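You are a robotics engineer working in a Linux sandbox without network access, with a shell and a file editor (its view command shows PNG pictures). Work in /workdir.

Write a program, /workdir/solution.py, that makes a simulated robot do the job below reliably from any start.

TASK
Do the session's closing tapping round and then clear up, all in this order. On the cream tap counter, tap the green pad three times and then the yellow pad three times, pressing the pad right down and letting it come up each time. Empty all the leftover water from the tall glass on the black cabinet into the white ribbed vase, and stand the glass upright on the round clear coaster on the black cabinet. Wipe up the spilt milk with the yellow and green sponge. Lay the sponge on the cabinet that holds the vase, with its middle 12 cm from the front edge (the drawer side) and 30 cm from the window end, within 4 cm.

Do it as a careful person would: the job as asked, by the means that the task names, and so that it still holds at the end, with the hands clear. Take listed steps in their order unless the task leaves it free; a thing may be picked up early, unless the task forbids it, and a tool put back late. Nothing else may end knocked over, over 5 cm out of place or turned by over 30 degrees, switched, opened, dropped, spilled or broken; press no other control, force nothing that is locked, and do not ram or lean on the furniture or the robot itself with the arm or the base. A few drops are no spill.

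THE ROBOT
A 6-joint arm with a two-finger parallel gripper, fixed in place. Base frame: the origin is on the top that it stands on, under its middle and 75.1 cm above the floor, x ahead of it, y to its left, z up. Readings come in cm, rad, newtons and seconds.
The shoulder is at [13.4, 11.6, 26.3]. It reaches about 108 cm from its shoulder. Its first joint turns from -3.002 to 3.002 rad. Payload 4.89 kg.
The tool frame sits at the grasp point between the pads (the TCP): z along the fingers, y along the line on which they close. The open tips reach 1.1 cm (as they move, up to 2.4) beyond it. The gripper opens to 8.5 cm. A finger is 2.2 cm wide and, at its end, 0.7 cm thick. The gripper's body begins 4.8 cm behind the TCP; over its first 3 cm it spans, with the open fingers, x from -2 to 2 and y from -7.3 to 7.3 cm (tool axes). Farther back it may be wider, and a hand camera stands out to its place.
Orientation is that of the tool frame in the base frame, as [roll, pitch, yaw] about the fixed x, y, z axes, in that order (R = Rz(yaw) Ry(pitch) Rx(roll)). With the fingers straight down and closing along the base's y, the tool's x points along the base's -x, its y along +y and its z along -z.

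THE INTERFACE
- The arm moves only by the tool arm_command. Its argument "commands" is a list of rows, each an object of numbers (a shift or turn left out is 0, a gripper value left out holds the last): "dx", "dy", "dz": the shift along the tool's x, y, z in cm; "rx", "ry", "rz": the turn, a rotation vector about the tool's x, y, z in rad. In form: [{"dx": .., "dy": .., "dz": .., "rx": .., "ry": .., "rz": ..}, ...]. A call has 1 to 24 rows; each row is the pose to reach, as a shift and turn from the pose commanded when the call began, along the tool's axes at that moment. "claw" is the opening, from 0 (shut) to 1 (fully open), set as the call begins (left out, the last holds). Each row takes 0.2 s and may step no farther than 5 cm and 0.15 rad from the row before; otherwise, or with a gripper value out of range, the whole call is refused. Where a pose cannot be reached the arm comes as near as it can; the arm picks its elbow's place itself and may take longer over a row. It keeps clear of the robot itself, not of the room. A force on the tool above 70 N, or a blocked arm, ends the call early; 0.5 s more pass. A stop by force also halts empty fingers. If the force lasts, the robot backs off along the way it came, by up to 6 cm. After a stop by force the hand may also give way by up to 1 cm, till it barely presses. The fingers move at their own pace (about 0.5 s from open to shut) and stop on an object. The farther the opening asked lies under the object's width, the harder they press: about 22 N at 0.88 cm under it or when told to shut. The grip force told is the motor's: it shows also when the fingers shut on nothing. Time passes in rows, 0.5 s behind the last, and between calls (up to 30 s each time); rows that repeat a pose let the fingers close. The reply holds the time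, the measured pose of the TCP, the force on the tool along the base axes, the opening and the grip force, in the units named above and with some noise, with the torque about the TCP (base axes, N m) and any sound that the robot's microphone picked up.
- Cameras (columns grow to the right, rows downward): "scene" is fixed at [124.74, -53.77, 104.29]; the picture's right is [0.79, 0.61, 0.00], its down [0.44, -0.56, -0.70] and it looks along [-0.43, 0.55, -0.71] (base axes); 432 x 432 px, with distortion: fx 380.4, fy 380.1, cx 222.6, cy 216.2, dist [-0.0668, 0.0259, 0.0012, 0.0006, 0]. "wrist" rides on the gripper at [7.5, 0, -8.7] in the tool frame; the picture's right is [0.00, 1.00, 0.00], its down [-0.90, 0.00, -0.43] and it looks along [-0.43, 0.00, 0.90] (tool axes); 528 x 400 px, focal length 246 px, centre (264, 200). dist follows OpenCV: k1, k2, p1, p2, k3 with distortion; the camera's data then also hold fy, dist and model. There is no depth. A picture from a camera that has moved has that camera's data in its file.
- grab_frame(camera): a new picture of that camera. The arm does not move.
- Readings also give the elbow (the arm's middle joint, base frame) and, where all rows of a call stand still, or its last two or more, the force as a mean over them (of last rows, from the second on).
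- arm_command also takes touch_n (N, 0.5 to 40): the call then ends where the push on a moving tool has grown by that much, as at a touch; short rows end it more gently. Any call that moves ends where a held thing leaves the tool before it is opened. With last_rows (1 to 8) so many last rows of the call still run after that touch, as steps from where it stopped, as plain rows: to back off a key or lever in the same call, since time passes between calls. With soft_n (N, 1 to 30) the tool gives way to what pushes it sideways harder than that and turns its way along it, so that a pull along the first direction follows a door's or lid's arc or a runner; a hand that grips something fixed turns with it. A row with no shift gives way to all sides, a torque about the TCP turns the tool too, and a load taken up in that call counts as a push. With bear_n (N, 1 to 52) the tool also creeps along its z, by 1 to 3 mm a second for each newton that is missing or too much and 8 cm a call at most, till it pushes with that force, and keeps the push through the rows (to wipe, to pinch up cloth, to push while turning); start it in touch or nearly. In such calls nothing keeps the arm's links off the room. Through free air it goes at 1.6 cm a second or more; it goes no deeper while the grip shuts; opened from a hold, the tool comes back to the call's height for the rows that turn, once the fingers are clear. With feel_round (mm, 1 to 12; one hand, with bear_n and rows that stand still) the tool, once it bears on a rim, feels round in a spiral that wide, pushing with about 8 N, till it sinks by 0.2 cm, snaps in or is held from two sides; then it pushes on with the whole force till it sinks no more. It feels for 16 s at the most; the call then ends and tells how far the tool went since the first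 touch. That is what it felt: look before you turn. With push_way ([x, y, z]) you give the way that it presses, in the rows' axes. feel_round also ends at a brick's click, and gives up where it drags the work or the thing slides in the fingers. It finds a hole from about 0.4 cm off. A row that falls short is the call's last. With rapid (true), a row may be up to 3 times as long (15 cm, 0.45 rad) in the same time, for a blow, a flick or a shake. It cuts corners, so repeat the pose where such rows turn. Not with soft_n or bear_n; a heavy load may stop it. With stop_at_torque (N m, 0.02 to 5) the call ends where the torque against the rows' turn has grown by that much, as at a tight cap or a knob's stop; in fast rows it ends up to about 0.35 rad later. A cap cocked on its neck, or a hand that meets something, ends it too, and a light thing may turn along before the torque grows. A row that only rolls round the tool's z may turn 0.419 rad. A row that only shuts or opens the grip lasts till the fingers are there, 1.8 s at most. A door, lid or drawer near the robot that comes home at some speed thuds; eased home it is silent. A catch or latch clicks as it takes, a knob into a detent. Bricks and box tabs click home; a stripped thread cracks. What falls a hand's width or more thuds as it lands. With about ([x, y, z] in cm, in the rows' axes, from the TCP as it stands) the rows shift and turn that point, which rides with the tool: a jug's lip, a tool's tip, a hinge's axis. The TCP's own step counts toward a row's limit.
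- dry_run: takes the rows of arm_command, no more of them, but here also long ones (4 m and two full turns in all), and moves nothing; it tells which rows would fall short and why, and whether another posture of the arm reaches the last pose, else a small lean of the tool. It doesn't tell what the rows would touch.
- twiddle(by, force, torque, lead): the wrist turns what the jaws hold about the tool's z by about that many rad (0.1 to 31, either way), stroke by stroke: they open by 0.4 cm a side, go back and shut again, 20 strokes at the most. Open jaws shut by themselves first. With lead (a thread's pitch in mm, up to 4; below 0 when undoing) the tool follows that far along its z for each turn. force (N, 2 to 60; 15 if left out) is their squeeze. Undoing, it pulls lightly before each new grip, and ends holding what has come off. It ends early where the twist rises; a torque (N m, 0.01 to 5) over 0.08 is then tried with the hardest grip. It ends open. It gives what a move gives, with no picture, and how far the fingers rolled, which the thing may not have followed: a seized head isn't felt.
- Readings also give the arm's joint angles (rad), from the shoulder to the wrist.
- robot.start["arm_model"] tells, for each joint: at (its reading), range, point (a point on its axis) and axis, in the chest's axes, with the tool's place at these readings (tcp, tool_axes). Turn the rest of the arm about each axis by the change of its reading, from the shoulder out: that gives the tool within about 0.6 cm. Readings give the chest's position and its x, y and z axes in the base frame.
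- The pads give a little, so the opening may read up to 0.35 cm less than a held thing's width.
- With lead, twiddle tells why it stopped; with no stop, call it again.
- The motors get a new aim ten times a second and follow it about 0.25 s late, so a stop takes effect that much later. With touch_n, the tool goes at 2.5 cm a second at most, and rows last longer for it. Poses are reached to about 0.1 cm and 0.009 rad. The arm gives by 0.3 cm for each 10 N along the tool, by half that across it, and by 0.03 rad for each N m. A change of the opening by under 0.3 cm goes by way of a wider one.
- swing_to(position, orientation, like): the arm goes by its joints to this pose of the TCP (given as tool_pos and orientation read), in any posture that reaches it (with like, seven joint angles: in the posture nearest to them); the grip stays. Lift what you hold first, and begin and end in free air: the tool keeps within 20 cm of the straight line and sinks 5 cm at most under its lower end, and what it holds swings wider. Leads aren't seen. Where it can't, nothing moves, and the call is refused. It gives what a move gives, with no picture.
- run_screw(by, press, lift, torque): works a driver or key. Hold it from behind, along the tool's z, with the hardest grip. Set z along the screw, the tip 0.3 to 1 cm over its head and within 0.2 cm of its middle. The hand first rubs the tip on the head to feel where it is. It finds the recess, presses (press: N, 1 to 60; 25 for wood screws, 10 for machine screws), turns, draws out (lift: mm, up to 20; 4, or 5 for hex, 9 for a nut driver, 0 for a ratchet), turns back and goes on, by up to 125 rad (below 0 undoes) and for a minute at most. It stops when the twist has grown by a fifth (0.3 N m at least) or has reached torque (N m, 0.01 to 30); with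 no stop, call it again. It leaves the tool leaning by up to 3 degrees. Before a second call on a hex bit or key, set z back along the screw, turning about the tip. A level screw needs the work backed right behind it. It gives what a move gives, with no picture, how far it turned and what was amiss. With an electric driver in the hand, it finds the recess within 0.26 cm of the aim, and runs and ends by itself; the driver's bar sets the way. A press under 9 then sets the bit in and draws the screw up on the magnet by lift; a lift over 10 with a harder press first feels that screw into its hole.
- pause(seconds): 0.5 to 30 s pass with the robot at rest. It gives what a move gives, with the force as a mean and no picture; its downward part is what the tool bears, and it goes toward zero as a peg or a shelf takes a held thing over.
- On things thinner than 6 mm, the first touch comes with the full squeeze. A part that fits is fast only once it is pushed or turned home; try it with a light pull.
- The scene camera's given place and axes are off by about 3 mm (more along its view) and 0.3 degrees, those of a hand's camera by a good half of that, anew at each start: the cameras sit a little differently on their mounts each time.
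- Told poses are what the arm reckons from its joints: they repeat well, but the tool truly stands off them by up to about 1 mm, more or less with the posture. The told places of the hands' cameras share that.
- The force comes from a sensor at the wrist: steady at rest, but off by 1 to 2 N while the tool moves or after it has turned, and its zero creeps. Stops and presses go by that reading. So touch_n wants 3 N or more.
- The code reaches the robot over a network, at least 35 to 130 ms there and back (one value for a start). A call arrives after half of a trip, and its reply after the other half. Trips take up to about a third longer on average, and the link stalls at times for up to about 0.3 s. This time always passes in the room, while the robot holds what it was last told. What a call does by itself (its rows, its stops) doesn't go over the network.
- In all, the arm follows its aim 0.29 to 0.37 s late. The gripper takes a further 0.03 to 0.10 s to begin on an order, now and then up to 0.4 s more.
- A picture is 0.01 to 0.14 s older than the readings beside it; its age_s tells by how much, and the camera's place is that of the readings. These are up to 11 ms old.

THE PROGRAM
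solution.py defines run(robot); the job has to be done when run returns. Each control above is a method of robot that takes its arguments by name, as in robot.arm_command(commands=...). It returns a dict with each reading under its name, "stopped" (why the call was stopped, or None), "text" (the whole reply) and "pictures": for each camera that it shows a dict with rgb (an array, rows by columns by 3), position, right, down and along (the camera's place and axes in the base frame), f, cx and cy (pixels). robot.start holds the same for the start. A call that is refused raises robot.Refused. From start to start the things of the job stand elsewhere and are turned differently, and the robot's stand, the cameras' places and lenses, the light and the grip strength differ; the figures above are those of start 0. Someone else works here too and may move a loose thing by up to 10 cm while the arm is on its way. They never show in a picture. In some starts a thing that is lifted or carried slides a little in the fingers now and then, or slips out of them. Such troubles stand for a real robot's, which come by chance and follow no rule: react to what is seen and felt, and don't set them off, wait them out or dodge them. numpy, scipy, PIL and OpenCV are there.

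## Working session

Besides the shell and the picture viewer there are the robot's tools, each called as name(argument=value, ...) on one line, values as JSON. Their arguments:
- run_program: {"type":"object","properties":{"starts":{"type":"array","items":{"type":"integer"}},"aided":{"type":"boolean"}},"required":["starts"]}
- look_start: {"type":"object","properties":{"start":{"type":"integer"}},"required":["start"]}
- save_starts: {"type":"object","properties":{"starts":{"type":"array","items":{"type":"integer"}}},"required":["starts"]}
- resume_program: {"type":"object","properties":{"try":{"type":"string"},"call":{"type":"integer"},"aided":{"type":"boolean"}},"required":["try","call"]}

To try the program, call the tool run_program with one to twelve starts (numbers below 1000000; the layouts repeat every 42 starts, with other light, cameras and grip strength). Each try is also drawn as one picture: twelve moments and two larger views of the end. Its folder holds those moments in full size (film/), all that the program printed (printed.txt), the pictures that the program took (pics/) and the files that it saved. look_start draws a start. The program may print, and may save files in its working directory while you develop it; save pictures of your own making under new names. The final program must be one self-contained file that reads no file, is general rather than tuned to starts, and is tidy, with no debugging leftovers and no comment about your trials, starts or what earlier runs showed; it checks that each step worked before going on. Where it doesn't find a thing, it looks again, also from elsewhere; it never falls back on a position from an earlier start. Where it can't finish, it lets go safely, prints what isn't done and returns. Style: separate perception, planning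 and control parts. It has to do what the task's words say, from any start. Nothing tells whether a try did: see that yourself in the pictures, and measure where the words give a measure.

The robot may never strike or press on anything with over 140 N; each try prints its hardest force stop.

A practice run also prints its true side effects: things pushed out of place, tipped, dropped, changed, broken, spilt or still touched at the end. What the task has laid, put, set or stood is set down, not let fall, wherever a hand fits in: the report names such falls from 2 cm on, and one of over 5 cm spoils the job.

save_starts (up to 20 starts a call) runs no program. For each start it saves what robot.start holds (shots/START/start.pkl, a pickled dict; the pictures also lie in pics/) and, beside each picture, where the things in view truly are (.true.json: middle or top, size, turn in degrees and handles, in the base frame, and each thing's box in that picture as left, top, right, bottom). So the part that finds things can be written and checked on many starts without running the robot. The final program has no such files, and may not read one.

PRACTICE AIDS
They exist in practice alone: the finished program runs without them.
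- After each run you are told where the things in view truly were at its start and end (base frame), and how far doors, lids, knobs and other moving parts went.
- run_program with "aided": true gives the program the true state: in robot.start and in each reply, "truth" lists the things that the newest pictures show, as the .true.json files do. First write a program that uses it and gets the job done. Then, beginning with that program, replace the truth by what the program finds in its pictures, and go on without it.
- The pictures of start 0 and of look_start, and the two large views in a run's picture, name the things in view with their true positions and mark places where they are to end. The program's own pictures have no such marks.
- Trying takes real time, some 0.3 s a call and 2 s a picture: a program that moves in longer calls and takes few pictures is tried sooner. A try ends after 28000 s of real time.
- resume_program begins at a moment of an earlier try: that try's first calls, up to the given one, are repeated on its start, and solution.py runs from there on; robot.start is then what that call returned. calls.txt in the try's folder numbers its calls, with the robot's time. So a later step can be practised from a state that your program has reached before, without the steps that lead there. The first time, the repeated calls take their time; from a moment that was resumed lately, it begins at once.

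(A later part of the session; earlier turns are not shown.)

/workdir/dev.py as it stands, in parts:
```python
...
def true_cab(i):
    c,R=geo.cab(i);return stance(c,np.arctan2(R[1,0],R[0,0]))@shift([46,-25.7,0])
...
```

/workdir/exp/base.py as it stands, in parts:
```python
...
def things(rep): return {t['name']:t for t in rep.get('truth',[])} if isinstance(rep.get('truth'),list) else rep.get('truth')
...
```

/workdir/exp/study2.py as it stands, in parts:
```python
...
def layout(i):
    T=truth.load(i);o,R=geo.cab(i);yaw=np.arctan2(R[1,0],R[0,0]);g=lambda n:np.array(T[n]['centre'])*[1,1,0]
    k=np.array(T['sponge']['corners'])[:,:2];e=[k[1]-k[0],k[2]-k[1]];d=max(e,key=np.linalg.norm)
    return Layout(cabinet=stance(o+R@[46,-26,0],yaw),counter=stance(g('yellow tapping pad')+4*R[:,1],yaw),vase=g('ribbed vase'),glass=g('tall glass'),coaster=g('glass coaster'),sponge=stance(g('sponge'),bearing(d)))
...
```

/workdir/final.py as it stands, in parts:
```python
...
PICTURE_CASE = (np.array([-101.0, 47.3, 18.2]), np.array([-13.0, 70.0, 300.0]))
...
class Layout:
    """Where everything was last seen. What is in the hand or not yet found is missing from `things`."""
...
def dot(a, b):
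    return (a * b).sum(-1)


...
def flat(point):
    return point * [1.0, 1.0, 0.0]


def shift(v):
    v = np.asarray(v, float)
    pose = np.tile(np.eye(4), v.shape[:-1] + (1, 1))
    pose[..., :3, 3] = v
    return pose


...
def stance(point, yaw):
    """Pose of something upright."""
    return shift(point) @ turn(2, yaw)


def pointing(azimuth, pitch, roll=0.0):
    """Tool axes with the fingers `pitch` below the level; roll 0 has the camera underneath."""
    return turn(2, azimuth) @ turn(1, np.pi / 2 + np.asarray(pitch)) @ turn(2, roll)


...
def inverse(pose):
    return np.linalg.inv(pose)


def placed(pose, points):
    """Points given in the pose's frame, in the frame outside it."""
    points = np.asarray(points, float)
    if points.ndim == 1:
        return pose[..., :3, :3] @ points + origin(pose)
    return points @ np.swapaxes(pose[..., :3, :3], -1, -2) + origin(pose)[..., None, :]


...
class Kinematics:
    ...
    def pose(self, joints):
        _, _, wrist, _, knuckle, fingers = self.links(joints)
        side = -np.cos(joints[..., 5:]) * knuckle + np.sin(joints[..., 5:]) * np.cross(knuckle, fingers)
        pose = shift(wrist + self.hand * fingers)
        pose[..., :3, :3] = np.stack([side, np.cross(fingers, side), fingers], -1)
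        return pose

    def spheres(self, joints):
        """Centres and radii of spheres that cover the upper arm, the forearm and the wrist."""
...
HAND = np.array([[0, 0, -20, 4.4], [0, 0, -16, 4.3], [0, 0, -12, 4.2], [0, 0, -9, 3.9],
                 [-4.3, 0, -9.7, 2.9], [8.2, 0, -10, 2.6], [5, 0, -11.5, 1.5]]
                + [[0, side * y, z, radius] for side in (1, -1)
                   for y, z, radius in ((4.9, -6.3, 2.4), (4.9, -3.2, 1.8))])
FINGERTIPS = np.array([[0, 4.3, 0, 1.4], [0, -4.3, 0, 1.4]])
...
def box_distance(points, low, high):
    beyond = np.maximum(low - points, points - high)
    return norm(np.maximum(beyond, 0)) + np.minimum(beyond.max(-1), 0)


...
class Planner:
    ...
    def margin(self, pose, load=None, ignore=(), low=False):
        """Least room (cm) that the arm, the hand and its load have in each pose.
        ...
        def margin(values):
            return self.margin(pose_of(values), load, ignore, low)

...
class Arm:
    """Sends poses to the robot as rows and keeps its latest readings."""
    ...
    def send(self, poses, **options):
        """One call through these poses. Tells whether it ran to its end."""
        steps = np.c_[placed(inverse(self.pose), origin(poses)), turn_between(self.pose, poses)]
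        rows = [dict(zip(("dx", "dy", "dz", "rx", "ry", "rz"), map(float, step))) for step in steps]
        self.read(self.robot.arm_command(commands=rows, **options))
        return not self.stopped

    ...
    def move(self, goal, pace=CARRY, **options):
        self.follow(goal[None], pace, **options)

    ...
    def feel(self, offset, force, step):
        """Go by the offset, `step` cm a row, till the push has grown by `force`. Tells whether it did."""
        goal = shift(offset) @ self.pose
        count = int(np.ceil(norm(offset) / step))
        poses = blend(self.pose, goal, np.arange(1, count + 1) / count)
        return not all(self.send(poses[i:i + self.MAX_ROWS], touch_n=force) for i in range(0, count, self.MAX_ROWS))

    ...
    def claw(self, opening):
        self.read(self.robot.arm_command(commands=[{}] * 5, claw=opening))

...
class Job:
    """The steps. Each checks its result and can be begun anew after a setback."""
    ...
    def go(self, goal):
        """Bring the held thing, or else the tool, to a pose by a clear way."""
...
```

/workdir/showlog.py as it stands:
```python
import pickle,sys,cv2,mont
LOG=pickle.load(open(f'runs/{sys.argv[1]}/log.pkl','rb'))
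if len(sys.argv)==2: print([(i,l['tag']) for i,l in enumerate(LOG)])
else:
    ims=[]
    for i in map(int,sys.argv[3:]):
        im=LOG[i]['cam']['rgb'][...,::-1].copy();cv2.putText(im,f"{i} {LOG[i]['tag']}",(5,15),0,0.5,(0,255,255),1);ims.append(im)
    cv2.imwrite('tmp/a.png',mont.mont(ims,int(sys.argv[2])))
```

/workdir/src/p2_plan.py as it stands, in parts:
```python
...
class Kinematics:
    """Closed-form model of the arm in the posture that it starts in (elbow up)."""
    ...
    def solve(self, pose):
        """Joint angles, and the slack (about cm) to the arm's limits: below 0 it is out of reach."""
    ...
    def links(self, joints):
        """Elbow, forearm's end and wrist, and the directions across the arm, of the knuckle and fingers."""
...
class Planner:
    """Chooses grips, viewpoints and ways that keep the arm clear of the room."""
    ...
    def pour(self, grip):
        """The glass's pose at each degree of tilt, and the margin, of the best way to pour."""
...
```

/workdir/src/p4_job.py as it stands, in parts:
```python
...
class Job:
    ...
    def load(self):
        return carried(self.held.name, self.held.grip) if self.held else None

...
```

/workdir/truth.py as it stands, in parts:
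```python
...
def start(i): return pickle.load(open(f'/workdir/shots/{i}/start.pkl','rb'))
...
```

View /workdir/runs/014_start25/film.png

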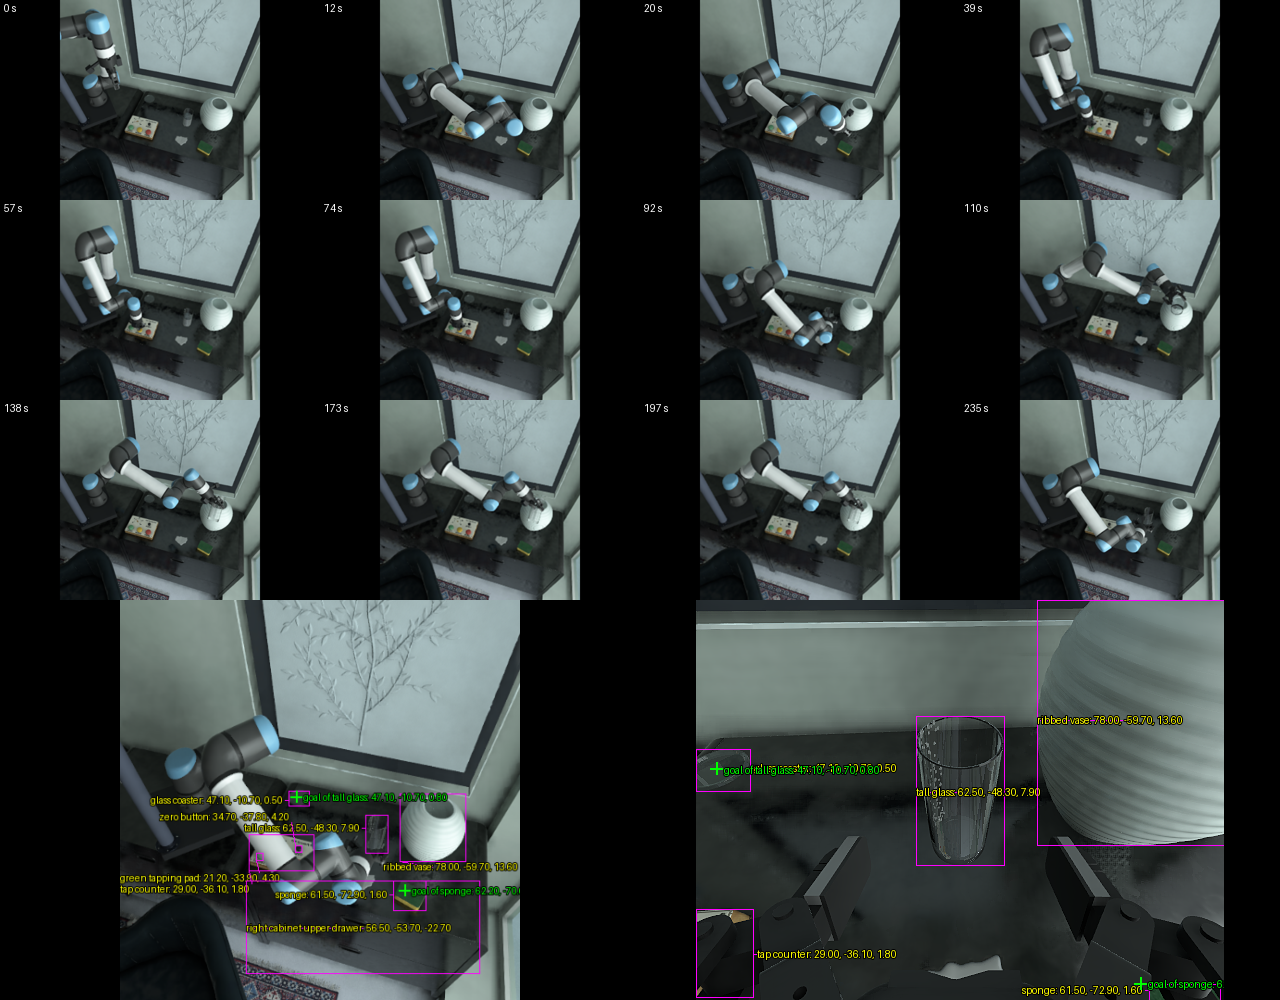

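View /workdir/runs/014_start40/film.png

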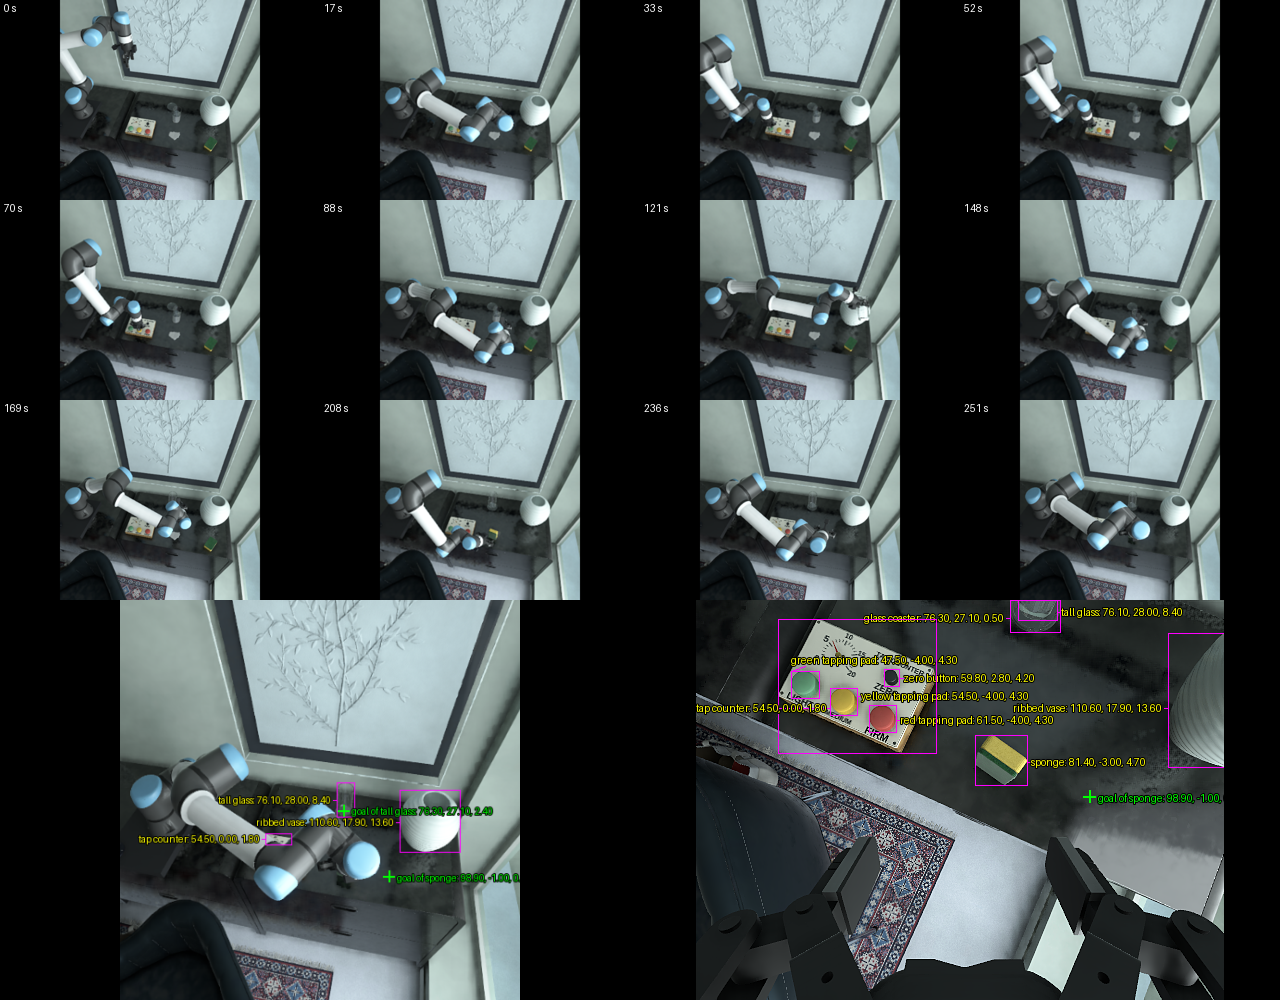

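```bash
cd /workdir && grep -n -i "blocked" runs/014_start25/calls.txt | cut -c1-400 | head; sed -n 60,75p runs/014_start25/calls.txt | cut -c1-300; ls runs/014_start25/film runs/014_start25/pics | head -40; python3 showlog.py 014_start40 3 47 48 49 50 51 52
```

```text
60 85.6 s arm_command
61 85.7 s grab_frame
62 88.3 s arm_command
63 90.2 s arm_command
64 90.3 s grab_frame
65 91.9 s arm_command
66 92.0 s grab_frame
67 92.2 s grab_frame
68 97.3 s arm_command
69 97.4 s grab_frame
70 102.4 s arm_command
71 102.5 s grab_frame
72 104.0 s arm_command
73 106.1 s pause
74 110.0 s arm_command
75 113.8 s arm_command
runs/014_start25/film:
00_0s.png
01_12s.png
02_20s.png
03_39s.png
04_57s.png
05_74s.png
06_92s.png
07_110s.png
08_138s.png
09_173s.png
10_197s.png
11_235s.png

runs/014_start25/pics:
000_scene.json
000_scene.png
000_wrist.json
000_wrist.png
001_scene.json
001_scene.png
002_wrist.json
002_wrist.png
005_wrist.json
005_wrist.png
006_scene.json
006_scene.png
008_wrist.json
008_wrist.png
009_scene.json
009_scene.png
011_wrist.json
011_wrist.png
012_scene.json
012_scene.png
015_scene.json
015_scene.png
018_wrist.json
018_wrist.png
023_wrist.json
```

View /workdir/tmp/a.png

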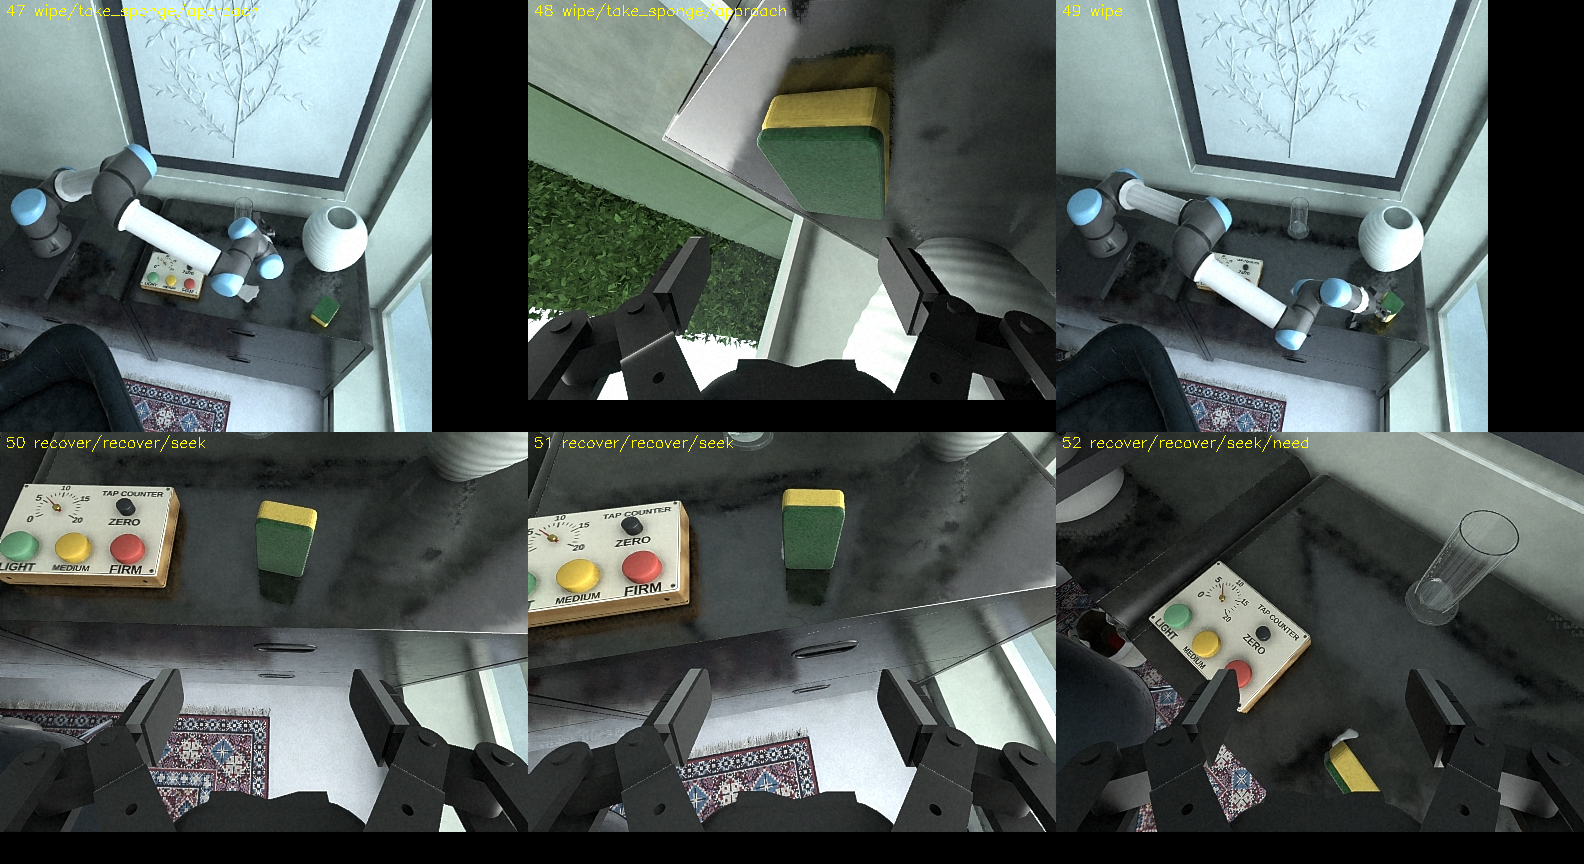

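```bash
cd /workdir && cat > exp/t_elbow.py <<'EOF'
from dev import *
import pickle,glob
for r in sorted(glob.glob('runs/01[34]_*')):
    i=int(r.split('start')[1]);L=pickle.load(open(r+'/log.pkl','rb'))
    l=[l for l in L if l['tag']=='empty_glass/approach'][1]
    lay=Layout(**l['layout']);K=Kinematics(truth.start(i));P=Planner(K,lay);grip=l['held']['grip']
    way,m=P.pour(grip);j,sl=K.solve(way@grip)
    el,end,wr,ac,kn,fi=K.links(j);C=inverse(true_cab(i));Ce=inverse(lay.cabinet)
    print(i,'margin %.1f'%m,'elbow+15 in cab',[placed(C,el[k]+15*ac[k]).round(1).tolist() for k in (100,110,115)],'est',placed(Ce,el[115]+15*ac[115]).round(1),'across',(C[:3,:3]@ac[115]).round(2),j[115].round(2))
EOF
./py exp/t_elbow.py
```

```text
7 margin 1.6 elbow+15 in cab [[-87.8, 32.9, 46.2], [-86.9, 34.1, 43.0], [-86.4, 34.6, 41.0]] est [-85.7  33.6  41. ] across [-0.18  0.98  0.  ] [0.18 1.22 0.56 3.01 2.42 1.22]
8 margin 1.6 elbow+15 in cab [[-89.3, 34.8, 51.0], [-88.2, 35.8, 48.7], [-87.6, 36.3, 47.3]] est [-87.8  36.1  47.3] across [-0.1   0.99  0.  ] [0.1  1.05 0.9  3.22 2.34 1.17]
9 margin 0.6 elbow+15 in cab [[-82.0, 28.2, 37.0], [-81.8, 29.0, 34.9], [-81.7, 29.4, 33.5]] est [-81.8  29.2  33.5] across [-0.04  1.    0.  ] [0.04 1.4  0.27 3.13 1.8  1.05]
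10 margin 0.6 elbow+15 in cab [[-82.2, 28.9, 36.8], [-81.9, 29.6, 34.3], [-81.7, 29.8, 32.5]] est [-81.4  29.   32.5] across [-0.05  1.    0.  ] [0.05 1.42 0.23 3.14 1.79 1.07]
11 margin 0.9 elbow+15 in cab [[-85.6, 34.7, 45.1], [-85.3, 36.0, 43.2], [-85.1, 36.6, 41.9]] est [-85.   36.2  41.9] across [-0.1   0.99  0.  ] [0.1  1.19 0.52 2.83 2.16 1.11]
13 margin 0.4 elbow+15 in cab [[-82.0, 28.0, 37.6], [-81.7, 28.6, 35.3], [-81.5, 28.9, 33.8]] est [-81.1  29.   33.8] across [-0.03  1.    0.  ] [0.03 1.39 0.3  3.18 1.77 1.06]
19 margin 1.3 elbow+15 in cab [[-82.7, 37.7, 46.7], [-81.8, 38.7, 44.0], [-81.3, 39.2, 42.4]] est [-81.6  39.1  42.4] across [-0.06  1.    0.  ] [-0.73  1.18  0.64  3.1   2.29  1.15]
25 margin 0.9 elbow+15 in cab [[-85.9, 37.3, 51.8], [-84.8, 38.3, 49.6], [-84.2, 38.7, 48.4]] est [-84.5  38.9  48.4] across [-0.05  1.    0.  ] [-0.73  1.02  0.97  3.28  2.29  1.14]
34 margin 1.3 elbow+15 in cab [[-88.7, 30.3, 39.8], [-88.2, 31.3, 36.9], [-88.0, 31.8, 34.8]] est [-87.1  31.5  34.8] across [-0.1  1.   0. ] [0.1  1.37 0.26 2.96 2.09 1.08]
40 margin 0.7 elbow+15 in cab [[-82.1, 28.1, 37.7], [-81.8, 28.7, 35.4], [-81.6, 29.0, 33.9]] est [-81.5  28.8  33.9] across [-0.03  1.    0.  ] [0.03 1.39 0.3  3.18 1.78 1.05]
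41 margin 1.1 elbow+15 in cab [[-78.8, 35.2, 46.6], [-77.8, 36.3, 43.4], [-77.2, 36.8, 41.4]] est [-77.2  36.7  41.4] across [-0.13  0.99  0.  ] [-0.66  1.21  0.6   3.09  2.41  1.16]
```

```bash
cd /workdir && python3 -c "
import cv2,numpy as np
a=[cv2.imread(f) for f in ('runs/014_start25/film/07_110s.png','runs/014_start19/film/07_110s.png')]
print([None if x is None else x.shape for x in a])
cv2.imwrite('tmp/a.png',cv2.resize(a[0],None,fx=2.2,fy=2.2,interpolation=cv2.INTER_CUBIC))"; ls runs/014_start19/film
```

```text
[(400, 640, 3), (400, 640, 3)]
00_0s.png
01_12s.png
02_25s.png
03_39s.png
04_57s.png
05_71s.png
06_89s.png
07_110s.png
08_139s.png
09_175s.png
10_198s.png
11_238s.png
```

View /workdir/tmp/a.png

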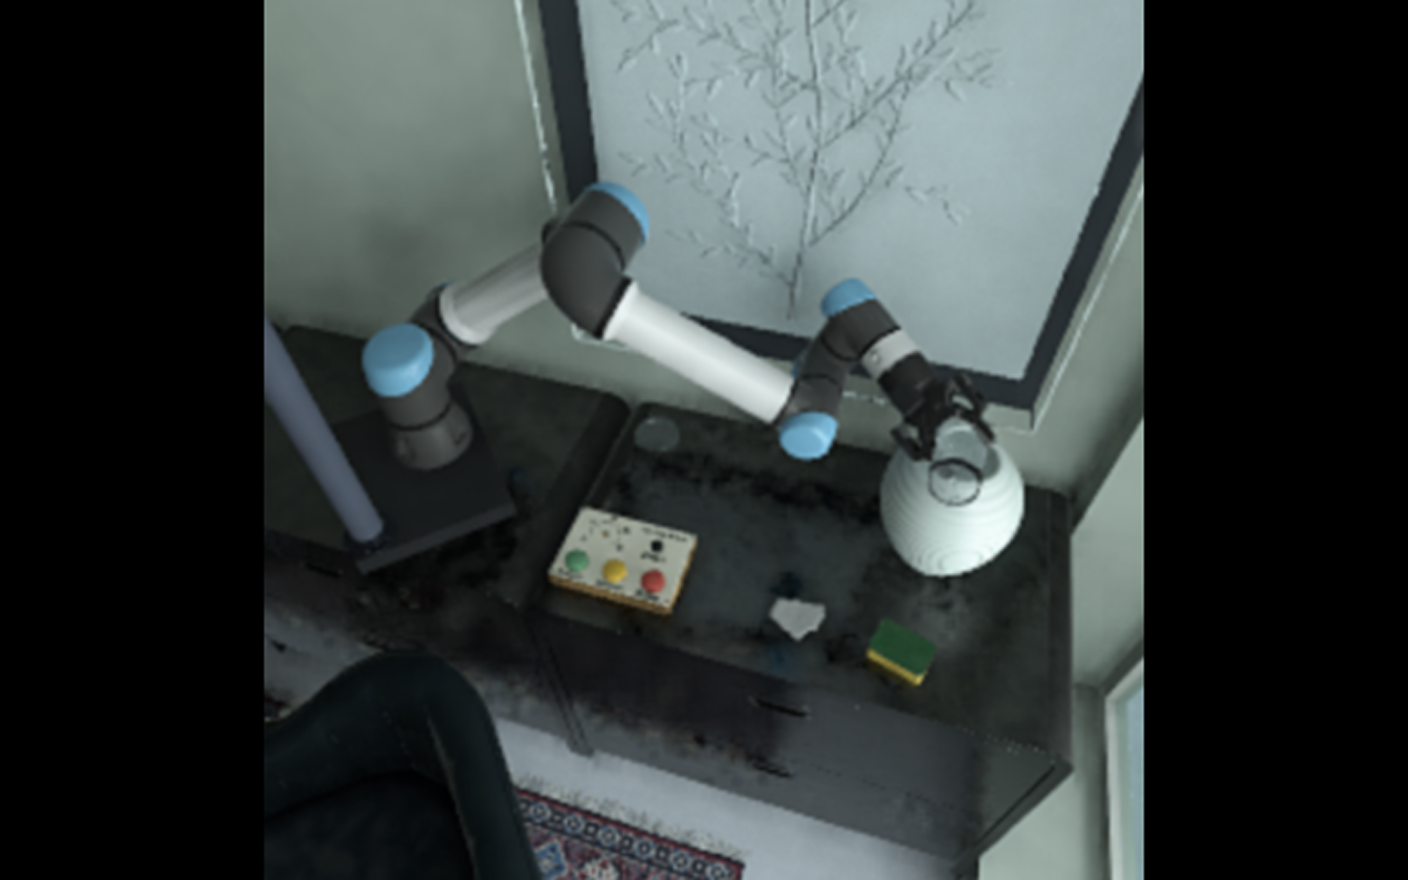

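```bash
cd /workdir && cat > solution.py <<'EOF'
def run(robot):
    print({k:v for k,v in robot.start.items() if k not in('pictures','truth','arm_model')})
    r=robot.pause(seconds=1.0)
    print(r['text'])
EOF
grep -n "^7[0-9] " runs/014_start19/calls.txt
```

```text
70:70 97.7 s grab_frame
71:71 102.6 s arm_command
72:72 102.7 s grab_frame
73:73 104.1 s arm_command
74:74 106.1 s pause
75:75 110.1 s arm_command
76:76 114.0 s arm_command
77:77 115.4 s arm_command
78:78 115.5 s grab_frame
79:79 121.3 s arm_command
```

resume_program(try="014_start25", call=74, aided=true)

```text
start 25: the program ran to its end; ended at 112 s after 1 calls; force stops 0; side effects: glass tipped; glass is still touched; sponge was laid on the spill, not wiped over it; picture: runs/015_start25/film.png
truly, at the start (base frame, cm): green tapping pad middle [21.2, -33.9, 4.3], slid to -0.0 (shut 0.0, open 0.6); yellow tapping pad middle [26.2, -38.9, 4.3], slid to -0.0 (shut 0.0, open 0.6); tall glass middle [61.8, -48.9, 7.9], turned -165.0 degrees; ribbed vase middle [78.0, -59.7, 13.6], turned -45.0 degrees; glass coaster middle [47.1, -10.7, 0.5], turned -16.0 degrees; sponge middle [61.5, -72.9, 1.6]; right cabinet top top [60.8, -49.4, 0.0], turned -45.0 degrees
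truly, at the end (base frame, cm): green tapping pad middle [21.2, -33.9, 4.3], slid to -0.0 (shut 0.0, open 0.6); yellow tapping pad middle [26.2, -38.9, 4.3], slid to -0.0 (shut 0.0, open 0.6); tall glass middle [69.7, -64.5, 36.8], turned 131.0 degrees; ribbed vase middle [78.0, -59.7, 13.6], turned -45.0 degrees; glass coaster middle [47.1, -10.7, 0.5], turned -16.0 degrees; sponge middle [61.5, -72.9, 1.6]; right cabinet top top [60.8, -49.4, 0.0], turned -45.0 degrees
truly, parts that move: green tapping pad slides from 0 (shut) to 6 (open) mm: -0 at the start, -0 to 6 on the way, -0 at the end; yellow tapping pad slides from 0 (shut) to 6 (open) mm: -0 at the start, -0 to 6 on the way, -0 at the end; zero button slides from 0 (shut) to 6 (open) mm: -0 at the start, -0 to -0 on the way, -0 at the end; red tapping pad slides from 0 (shut) to 6 (open) mm: -0 at the start, -0 to -0 on the way, -0 at the end; right cabinet upper drawer slides from 0 (shut) to 400 (open) mm: 0 at the start, 0 to 0 on the way, 0 at the end
{'stopped': 'stopped in row 13: the arm was blocked; the commanded pose is now the measured one', 'text': "clock: 110.0\ntool_pos: [71.17, -63.97, 36.09]\norientation: [1.943, 0.459, 0.284]\nforce: [-3.7, -1.7, -6.9]\nwrist_torque: [-0.35, -0.41, 0.46]\nfinger_gap: 6.81\ngrip_force: 39.0\njoint angles: [-0.763, 0.934, 0.0, 1.077, 3.161, 2.222, 1.347]\nelbow: [31.2, -23.1, 51.59]\njoints allow a turn about the tool's z of: [1.571, -4.363]\nthe upper arm leant on something, up to 27 N\nchest position: [-0.0, -0.0, 26.27]\nchest axes: [[1.0, 0.0001, -0.0001], [-0.0001, 1.0, 0.0001], [0.0001, -0.0001, 1.0]]\nstops so far: 1\nstopped in row 13: the arm was blocked; the commanded pose is now the measured one", 'clock': 110.0, 'tool_pos': [71.17, -63.97, 36.09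], 'orientation': [1.943, 0.459, 0.284], 'force': [-3.7, -1.7, -6.9], 'wrist_torque': [-0.35, -0.41, 0.46], 'finger_gap': 6.81, 'grip_force': 39.0, 'joint angles': [-0.763, 0.934, 0.0, 1.077, 3.161, 2.222, 1.347], 'elbow': [31.2, -23.1, 51.59], "joints allow a turn about the tool's z of": [1.571, -4.363], 'the upper arm leant on something, up to 27 N': '', 'chest position': [-0.0, -0.0, 26.27], 'chest axes': [[1.0, 0.0001, -0.0001], [-0.0001, 1.0, 0.0001], [0.0001, -0.0001, 1.0]], 'stops so far': 1, 'stopped in row 13': 'the arm was blocked; the commanded pose is now the measured one'}
clock: 111.6
tool_pos: [71.18, -63.95, 36.1]
orientation: [1.943, 0.459, 0.284]
force: [-4.3, -1.4, -7.1]
mean force: [-3.97, -1.41, -7.16]
wrist_torque: [-0.4, -0.45, 0.56]
finger_gap: 6.81
grip_force: 38.7
joint angles: [-0.763, 0.935, 0.0, 1.077, 3.161, 2.222, 1.347]
elbow: [31.2, -23.1, 51.59]
chest position: [-0.0, -0.0, 26.27]
chest axes: [[1.0, 0.0, -0.0001], [0.0, 1.0, 0.0001], [0.0001, -0.0001, 1.0]]
stops so far: 1
```

```bash
cd /workdir && ls exp; cat > exp/probe_case.py <<'EOF'

def run(robot):
    J=Job(robot);A=J.arm;P=J.planner
    T={t['name']:t for t in robot.start['truth']}
    c=T['right cabinet top'];cab=stance(c['top'],np.radians(c['yaw']))@shift([46,-25.7,0])
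    J.layout.cabinet=cab
    J.layout.things['vase']=shift(flat(np.array(T['ribbed vase']['centre'])))
    A.claw(0.0)
    for x,z in ((-84,52),(-84,42),(-70,50),(-50,50),(-50,36),(-50,27),(-35,50),(-95,45)):
        best=None
        for az in (1.57,1.3,1.0,0.8):
          for pitch in (0,0.3,-0.3,0.6):
            for roll in (np.pi,0,np.pi/2,-np.pi/2):
                p=cab@shift([x,36,z])@pointing(az,pitch,roll);q=shift(6*cab[:3,1])@p
                m=min(P.margin(p),P.margin(q)+1,3)-abs(az-1.57)-abs(pitch)
                if best is None or m>best[0]: best=(m,p,az,pitch,roll)
        try:
            J.go(best[1]);hit=A.feel(14*cab[:3,1],4.0,0.4)
            tip=placed(inverse(cab)@A.pose,[0,0,2.4])
            print(x,z,np.round(best[0],1),best[2:],hit,'tip',tip.round(1),A.stopped)
            A.move(best[1])
        except Setback as e: print(x,z,'setback',e)
EOF
cat final.py exp/probe_case.py > solution.py
```

```text
aided.py
base.py
core.py
e1.py
e2.py
model0.py
p0_old.py
p2_old.py
p3_old.py
pour.py
sponge.py
study1.py
study2.py
study3.py
t_cab.py
t_elbow.py
t_hand.py
t_log.py
t_milk.py
t_rim.py
t_start.py
wrap.py
```

run_program(starts=[8], aided=true)

```text
start 8: the program ran to its end; ended at 95 s after 25 calls; force stops 0; side effects: sponge was laid on the spill, not wiped over it; picture: runs/016_start8/film.png
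truly, at the start (base frame, cm): green tapping pad middle [42.5, -9.0, 4.2], slid to -0.0 (shut 0.0, open 0.6); yellow tapping pad middle [49.5, -9.0, 4.2], slid to -0.0 (shut 0.0, open 0.6); tall glass middle [63.4, 24.1, 7.9], turned 140.0 degrees; ribbed vase middle [100.9, 12.1, 13.6], turned -6.0 degrees; glass coaster middle [51.0, 28.8, 0.5], turned 56.0 degrees; sponge middle [103.5, -7.0, 1.6]; right cabinet top top [82.9, 8.0, 0.0], turned 0.0 degrees
truly, at the end (base frame, cm): green tapping pad middle [42.5, -9.0, 4.2], slid to -0.0 (shut 0.0, open 0.6); yellow tapping pad middle [49.5, -9.0, 4.2], slid to -0.0 (shut 0.0, open 0.6); tall glass middle [63.4, 24.1, 7.9], turned 140.0 degrees; ribbed vase middle [100.9, 12.1, 13.6], turned -6.0 degrees; glass coaster middle [51.0, 28.8, 0.5], turned 56.0 degrees; sponge middle [103.5, -7.0, 1.6]; right cabinet top top [82.9, 8.0, 0.0], turned 0.0 degrees
truly, parts that move: green tapping pad slides from 0 (shut) to 6 (open) mm: -0 at the start, -0 to -0 on the way, -0 at the end; yellow tapping pad slides from 0 (shut) to 6 (open) mm: -0 at the start, -0 to -0 on the way, -0 at the end; zero button slides from 0 (shut) to 6 (open) mm: -0 at the start, -0 to -0 on the way, -0 at the end; red tapping pad slides from 0 (shut) to 6 (open) mm: -0 at the start, -0 to -0 on the way, -0 at the end
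-84 52 1.4 (1.57, 0, 3.141592653589793) True tip [-84.   47.7  52. ] stopped in row 24: the force on the tool changed by as much as was asked; the commanded pose now lies on the row's line, as far along as the tool got
-84 42 1.4 (1.57, 0, 3.141592653589793) True tip [-84.   47.7  42. ] stopped in row 24: the force on the tool changed by as much as was asked; the commanded pose now lies on the row's line, as far along as the tool got
-70 50 1.7 (1.57, -0.3, 3.141592653589793) True tip [-70.   47.4  50.8] stopped in row 24: the force on the tool changed by as much as was asked; the commanded pose now lies on the row's line, as far along as the tool got
-50 50 2.0 (1.57, 0.3, 3.141592653589793) True tip [-50.   47.5  49.4] stopped in row 24: the force on the tool changed by as much as was asked; the commanded pose now lies on the row's line, as far along as the tool got
-50 36 2.7 (1.57, -0.3, 3.141592653589793) True tip [-50.1  47.4  36.8] stopped in row 24: the force on the tool changed by as much as was asked; the commanded pose now lies on the row's line, as far along as the tool got
-50 27 2.2 (1.57, 0.3, 3.141592653589793) True tip [-50.   47.4  26.3] stopped in row 24: the force on the tool changed by as much as was asked; the commanded pose now lies on the row's line, as far along as the tool got
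-35 50 2.4 (1.0, 0, 1.5707963267948966) True tip [-33.8  47.2  50. ] stopped in row 24: the force on the tool changed by as much as was asked; the commanded pose now lies on the row's line, as far along as the tool got
-95 45 1.7 (1.3, 0, 3.141592653589793) True tip [-94.4  47.6  45.2] stopped in row 24: the force on the tool changed by as much as was asked; the commanded pose now lies on the row's line, as far along as the tool got
```

```bash
cd /workdir && cat > exp/probe_links.py <<'EOF'

import pickle
def run(robot):
    J=Job(robot);A=J.arm;P=J.planner;K=P.arm
    T={t['name']:t for t in robot.start['truth']}
    c=T['right cabinet top'];cab=stance(c['top'],np.radians(c['yaw']))@shift([46,-25.7,0])
    J.layout.cabinet=cab
    J.layout.things['vase']=shift(flat(np.array(T['ribbed vase']['centre'])))
    last={}
    rd=Arm.read
    def read(A,rep): rd(A,rep);last['r']=rep
    Arm.read=read
    rng=np.random.default_rng(int(abs(c['top'][0]*10+c['top'][1])));out=[]
    N=40000
    pos=placed(cab,np.c_[rng.uniform(-80,-30,N),rng.uniform(5,42,N),rng.uniform(30,65,N)])
    poses=shift(pos);poses[:,:3,:3]=Rotation.random(N,random_state=1).as_matrix()
    j,sl=K.solve(poses);m=P.margin(poses)
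    def dists(poses):
        g=K.spheres(K.solve(poses)[0]);cs=np.concatenate([a for a,_ in g],-2);rs=np.concatenate([b for _,b in g])
        hand=np.vstack([HAND,FINGERTIPS])
        return box_distance(placed(inverse(cab),cs),*PICTURE_CASE)-rs,(box_distance(placed(inverse(cab)@poses,hand[:,:3]),*PICTURE_CASE)-hand[:,3]).min(-1)
    d,h=dists(poses);q=shift(8*cab[:3,1])@poses;d2,h2=dists(q)
    ok=(m>3)&(d.min(1)>5.5)&(d.min(1)<6.5)&(h2>3)&(d2.min(1)<-1.0)&(K.solve(q)[1]>3)&(np.abs(j[:,5])<2.2)
    near=d2.argmin(1);print(np.bincount(near[ok]))
    for k in np.unique(near[ok]):
        for i in np.flatnonzero(ok&(near==k))[:4 if k>5 else 3]:
            try: J.go(poses[i])
            except Setback as e: print('skip',k,e);continue
            for s in np.arange(0.4,10,0.4):
                A.send(np.array([shift(s*cab[:3,1])@poses[i]]*2))
                if 'leant' in last['r']['text'] or A.stopped:
                    dd=dists(A.pose[None])[0][0];print(k,'near',dd.argmin(),'model gap %.1f'%dd.min(),[l for l in last['r']['text'].split('\n') if 'leant' in l],A.stopped)
                    out.append((K.solve(A.pose)[0],cab,K.__dict__,k));break
            else: print(k,'none',dists(A.pose[None])[0].min().round(1))
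            A.move(poses[i])
    pickle.dump(out,open('links.pkl','wb'))
EOF
cat final.py exp/probe_links.py > solution.py
```

```text
(no output)
```

run_program(starts=[25,8], aided=true)

```text
start 25: the program ran to its end; ended at 0 s after 0 calls; force stops 0; side effects: sponge was laid on the spill, not wiped over it; picture: runs/017_start25/film.png
truly, at the start (base frame, cm): green tapping pad middle [21.2, -33.9, 4.3], slid to -0.0 (shut 0.0, open 0.6); yellow tapping pad middle [26.2, -38.9, 4.3], slid to -0.0 (shut 0.0, open 0.6); tall glass middle [61.8, -48.9, 7.9], turned -165.0 degrees; ribbed vase middle [78.0, -59.7, 13.6], turned -45.0 degrees; glass coaster middle [47.1, -10.7, 0.5], turned -16.0 degrees; sponge middle [61.5, -72.9, 1.6]; right cabinet top top [60.8, -49.4, 0.0], turned -45.0 degrees
truly, at the end (base frame, cm): green tapping pad middle [21.2, -33.9, 4.3], slid to -0.0 (shut 0.0, open 0.6); yellow tapping pad middle [26.2, -38.9, 4.3], slid to -0.0 (shut 0.0, open 0.6); tall glass middle [61.8, -48.9, 7.9], turned -165.0 degrees; ribbed vase middle [78.0, -59.7, 13.6], turned -45.0 degrees; glass coaster middle [47.1, -10.7, 0.5], turned -16.0 degrees; sponge middle [61.5, -72.9, 1.6]; right cabinet top top [60.8, -49.4, 0.0], turned -45.0 degrees
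truly, parts that move: green tapping pad slides from 0 (shut) to 6 (open) mm: -0 at the start, -0 to -0 on the way, -0 at the end; yellow tapping pad slides from 0 (shut) to 6 (open) mm: -0 at the start, -0 to -0 on the way, -0 at the end
[]

start 8: the program ran to its end; ended at 34 s after 22 calls; force stops 0; side effects: sponge was laid on the spill, not wiped over it; picture: runs/017_start8/film.png
truly, at the start (base frame, cm): green tapping pad middle [42.5, -9.0, 4.2], slid to -0.0 (shut 0.0, open 0.6); yellow tapping pad middle [49.5, -9.0, 4.2], slid to -0.0 (shut 0.0, open 0.6); tall glass middle [63.4, 24.1, 7.9], turned 140.0 degrees; ribbed vase middle [100.9, 12.1, 13.6], turned -6.0 degrees; glass coaster middle [51.0, 28.8, 0.5], turned 56.0 degrees; sponge middle [103.5, -7.0, 1.6]; right cabinet top top [82.9, 8.0, 0.0], turned 0.0 degrees
truly, at the end (base frame, cm): green tapping pad middle [42.5, -9.0, 4.2], slid to -0.0 (shut 0.0, open 0.6); yellow tapping pad middle [49.5, -9.0, 4.2], slid to -0.0 (shut 0.0, open 0.6); tall glass middle [63.4, 24.1, 7.9], turned 140.0 degrees; ribbed vase middle [100.9, 12.1, 13.6], turned -6.0 degrees; glass coaster middle [51.0, 28.8, 0.5], turned 56.0 degrees; sponge middle [103.5, -7.0, 1.6]; right cabinet top top [82.9, 8.0, 0.0], turned 0.0 degrees
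truly, parts that move: green tapping pad slides from 0 (shut) to 6 (open) mm: -0 at the start, -0 to -0 on the way, -0 at the end; yellow tapping pad slides from 0 (shut) to 6 (open) mm: -0 at the start, -0 to -0 on the way, -0 at the end
[0 0 0 0 0 0 0 0 0 0 0 0 0 1]
13 near 13 model gap -0.3 ['the wrist leant on something, up to 42 N'] None
```

```bash
cd /workdir && python3 - <<'EOF'
s=open('exp/probe_links.py').read()
a=s.index("    N=40000");b=s.index("    pickle.dump")
s=s[:a]+'''    N=60000
    pos=placed(cab,np.c_[rng.uniform(-80,-25,N),rng.uniform(0,45,N),rng.uniform(25,75,N)])
    q=shift(pos);q[:,:3,:3]=Rotation.random(N,random_state=1).as_matrix()
    def dists(poses):
        g=K.spheres(K.solve(poses)[0]);cs=np.concatenate([a for a,_ in g],-2);rs=np.concatenate([b for _,b in g])
        hand=np.vstack([HAND,FINGERTIPS])
        return box_distance(placed(inverse(cab),cs),*PICTURE_CASE)-rs,(box_distance(placed(inverse(cab)@poses,hand[:,:3]),*PICTURE_CASE)-hand[:,3]).min(-1)
    d2,h2=dists(q);near=d2.argmin(1)
    keep=(np.abs(d2.min(1))<1.5)&(h2>2)&((near==5)|(d2[:,5]>3.5))&(K.solve(q)[1]>3)
    q,near=q[keep],near[keep];poses=shift(np.where(near==5,-11,-6)[:,None]*cab[:3,1])@q
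    ok=(P.margin(poses)>2.5)&(np.abs(K.solve(poses)[0][:,5])<2.2)
    print(np.bincount(near),np.bincount(near[ok]))
    for k in np.unique(near[ok]):
        for i in np.flatnonzero(ok&(near==k))[:5]:
            try: J.go(poses[i])
            except Setback as e: print('skip',k,e);continue
            for s in np.arange(0.3,13,0.3):
                A.send(np.array([shift(s*cab[:3,1])@poses[i]]*2))
                if 'leant' in last['r']['text'] or A.stopped:
                    dd=dists(A.pose[None])[0][0];g=K.links(K.solve(A.pose)[0]);print(k,'near',dd.argmin(),'model gap %.1f'%dd.min(),'wall in (across,knuckle,fingers)',np.round([dot(v,cab[:3,1]) for v in g[3:]],2),[l for l in last['r']['text'].split('\\n') if 'leant' in l],A.stopped)
                    out.append((K.solve(A.pose)[0],cab,K.__dict__,k));break
            else: print(k,'none',dists(A.pose[None])[0].min().round(1))
            A.move(poses[i])
'''+s[b:]
open('exp/probe_links.py','w').write(s)
EOF
cat final.py exp/probe_links.py > solution.py
```

```text
(no output)
```

run_program(starts=[25,9], aided=true)

```text
start 25: the program ran to its end; ended at 172 s after 131 calls; force stops 0; side effects: sponge was laid on the spill, not wiped over it; picture: runs/018_start25/film.png
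truly, at the start (base frame, cm): green tapping pad middle [21.2, -33.9, 4.3], slid to -0.0 (shut 0.0, open 0.6); yellow tapping pad middle [26.2, -38.9, 4.3], slid to -0.0 (shut 0.0, open 0.6); tall glass middle [61.8, -48.9, 7.9], turned -165.0 degrees; ribbed vase middle [78.0, -59.7, 13.6], turned -45.0 degrees; glass coaster middle [47.1, -10.7, 0.5], turned -16.0 degrees; sponge middle [61.5, -72.9, 1.6]; right cabinet top top [60.8, -49.4, 0.0], turned -45.0 degrees
truly, at the end (base frame, cm): green tapping pad middle [21.2, -33.9, 4.3], slid to -0.0 (shut 0.0, open 0.6); yellow tapping pad middle [26.2, -38.9, 4.3], slid to -0.0 (shut 0.0, open 0.6); tall glass middle [61.8, -48.9, 7.9], turned -165.0 degrees; ribbed vase middle [78.0, -59.7, 13.6], turned -45.0 degrees; glass coaster middle [47.1, -10.7, 0.5], turned -16.0 degrees; sponge middle [61.5, -72.9, 1.6]; right cabinet top top [60.8, -49.4, 0.0], turned -45.0 degrees
truly, parts that move: green tapping pad slides from 0 (shut) to 6 (open) mm: -0 at the start, -0 to -0 on the way, -0 at the end; yellow tapping pad slides from 0 (shut) to 6 (open) mm: -0 at the start, -0 to -0 on the way, -0 at the end
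[  0   0   0   0   0  99   0   0   0   0   0   0   0  18   0 157] [0 0 0 0 0 4]
5 near 5 model gap 2.6 wall in (across,knuckle,fingers) [ 1.   -0.03 -0.19] ['the upper arm leant on something, up to 12 N'] None
5 near 5 model gap 2.5 wall in (across,knuckle,fingers) [ 1.   -0.02 -0.43] ['the upper arm leant on something, up to 42 N'] None
5 near 5 model gap 2.6 wall in (across,knuckle,fingers) [ 1.   -0.03 -0.49] ['the upper arm leant on something, up to 21 N'] None
5 near 5 model gap 2.6 wall in (across,knuckle,fingers) [ 1.    0.   -0.36] ['the upper arm leant on something, up to 20 N'] None

start 9: the program ran to its end; ended at 385 s after 277 calls; force stops 0; side effects: sponge was laid on the spill, not wiped over it; picture: runs/018_start9/film.png
truly, at the start (base frame, cm): green tapping pad middle [52.4, -4.0, 4.3], slid to -0.0 (shut 0.0, open 0.6); yellow tapping pad middle [59.4, -4.0, 4.3], slid to -0.0 (shut 0.0, open 0.6); tall glass middle [79.3, 23.4, 7.9], turned 176.0 degrees; ribbed vase middle [110.9, 17.9, 13.6], turned 0.0 degrees; glass coaster middle [51.3, 30.1, 0.5], turned 0.0 degrees; sponge middle [107.3, -3.4, 1.6]; right cabinet top top [82.9, 13.0, 0.0], turned 0.0 degrees
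truly, at the end (base frame, cm): green tapping pad middle [52.4, -4.0, 4.3], slid to -0.0 (shut 0.0, open 0.6); yellow tapping pad middle [59.4, -4.0, 4.3], slid to -0.0 (shut 0.0, open 0.6); tall glass middle [79.3, 23.4, 7.9], turned 176.0 degrees; ribbed vase middle [110.9, 17.9, 13.6], turned 0.0 degrees; glass coaster middle [51.3, 30.1, 0.5], turned 0.0 degrees; sponge middle [107.3, -3.4, 1.6]; right cabinet top top [82.9, 13.0, 0.0], turned 0.0 degrees
truly, parts that move: green tapping pad slides from 0 (shut) to 6 (open) mm: -0 at the start, -0 to -0 on the way, -0 at the end; yellow tapping pad slides from 0 (shut) to 6 (open) mm: -0 at the start, -0 to -0 on the way, -0 at the end; red tapping pad slides from 0 (shut) to 6 (open) mm: -0 at the start, -0 to -0 on the way, -0 at the end; zero button slides from 0 (shut) to 6 (open) mm: -0 at the start, -0 to -0 on the way, -0 at the end
[  0   0   0   0   0  11   0   0   0   0   0   0   0 152   0 303] [ 0  0  0  0  0  0  0  0  0  0  0  0  0 14  0 41]
13 near 13 model gap -1.6 wall in (across,knuckle,fingers) [ 0.97 -0.17 -0.57] ['the forearm leant on something, up to 23 N'] None
13 near 13 model gap -0.3 wall in (across,knuckle,fingers) [ 0.97 -0.07 -0.66] ['the wrist leant on something, up to 36 N'] None
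13 near 13 model gap -1.6 wall in (across,knuckle,fingers) [ 0.97 -0.07 -0.31] ['the wrist leant on something, up to 39 N'] None
13 near 13 model gap -1.7 wall in (across,knuckle,fingers) [ 0.97 -0.17 -0.39] ['the forearm leant on something, up to 34 N'] None
13 near 13 model gap -1.7 wall in (across,knuckle,fingers) [ 0.96 -0.19 -0.41] ['the forearm leant on something, up to 30 N'] None
15 near 15 model gap -0.3 wall in (across,knuckle,fingers) [ 0.98  0.07 -0.65] ['the wrist leant on something, up to 26 N'] None
15 near 15 model gap -0.5 wall in (across,knuckle,fingers) [ 0.98  0.04 -0.48] ['the wrist leant on something, up to 8 N'] None
15 near 15 model gap -0.8 wall in (across,knuckle,fingers) [ 0.98  0.01 -0.38] ['the wrist leant on something, up to 11 N'] None
15 near 15 model gap -0.4 wall in (across,knuckle,fingers) [ 0.98  0.18 -0.63] ['the wrist leant on something, up to 9 N'] None
15 near 15 model gap -0.4 wall in (across,knuckle,fingers) [ 0.98  0.2  -0.89] ['the wrist leant on something, up to 27 N'] None
```

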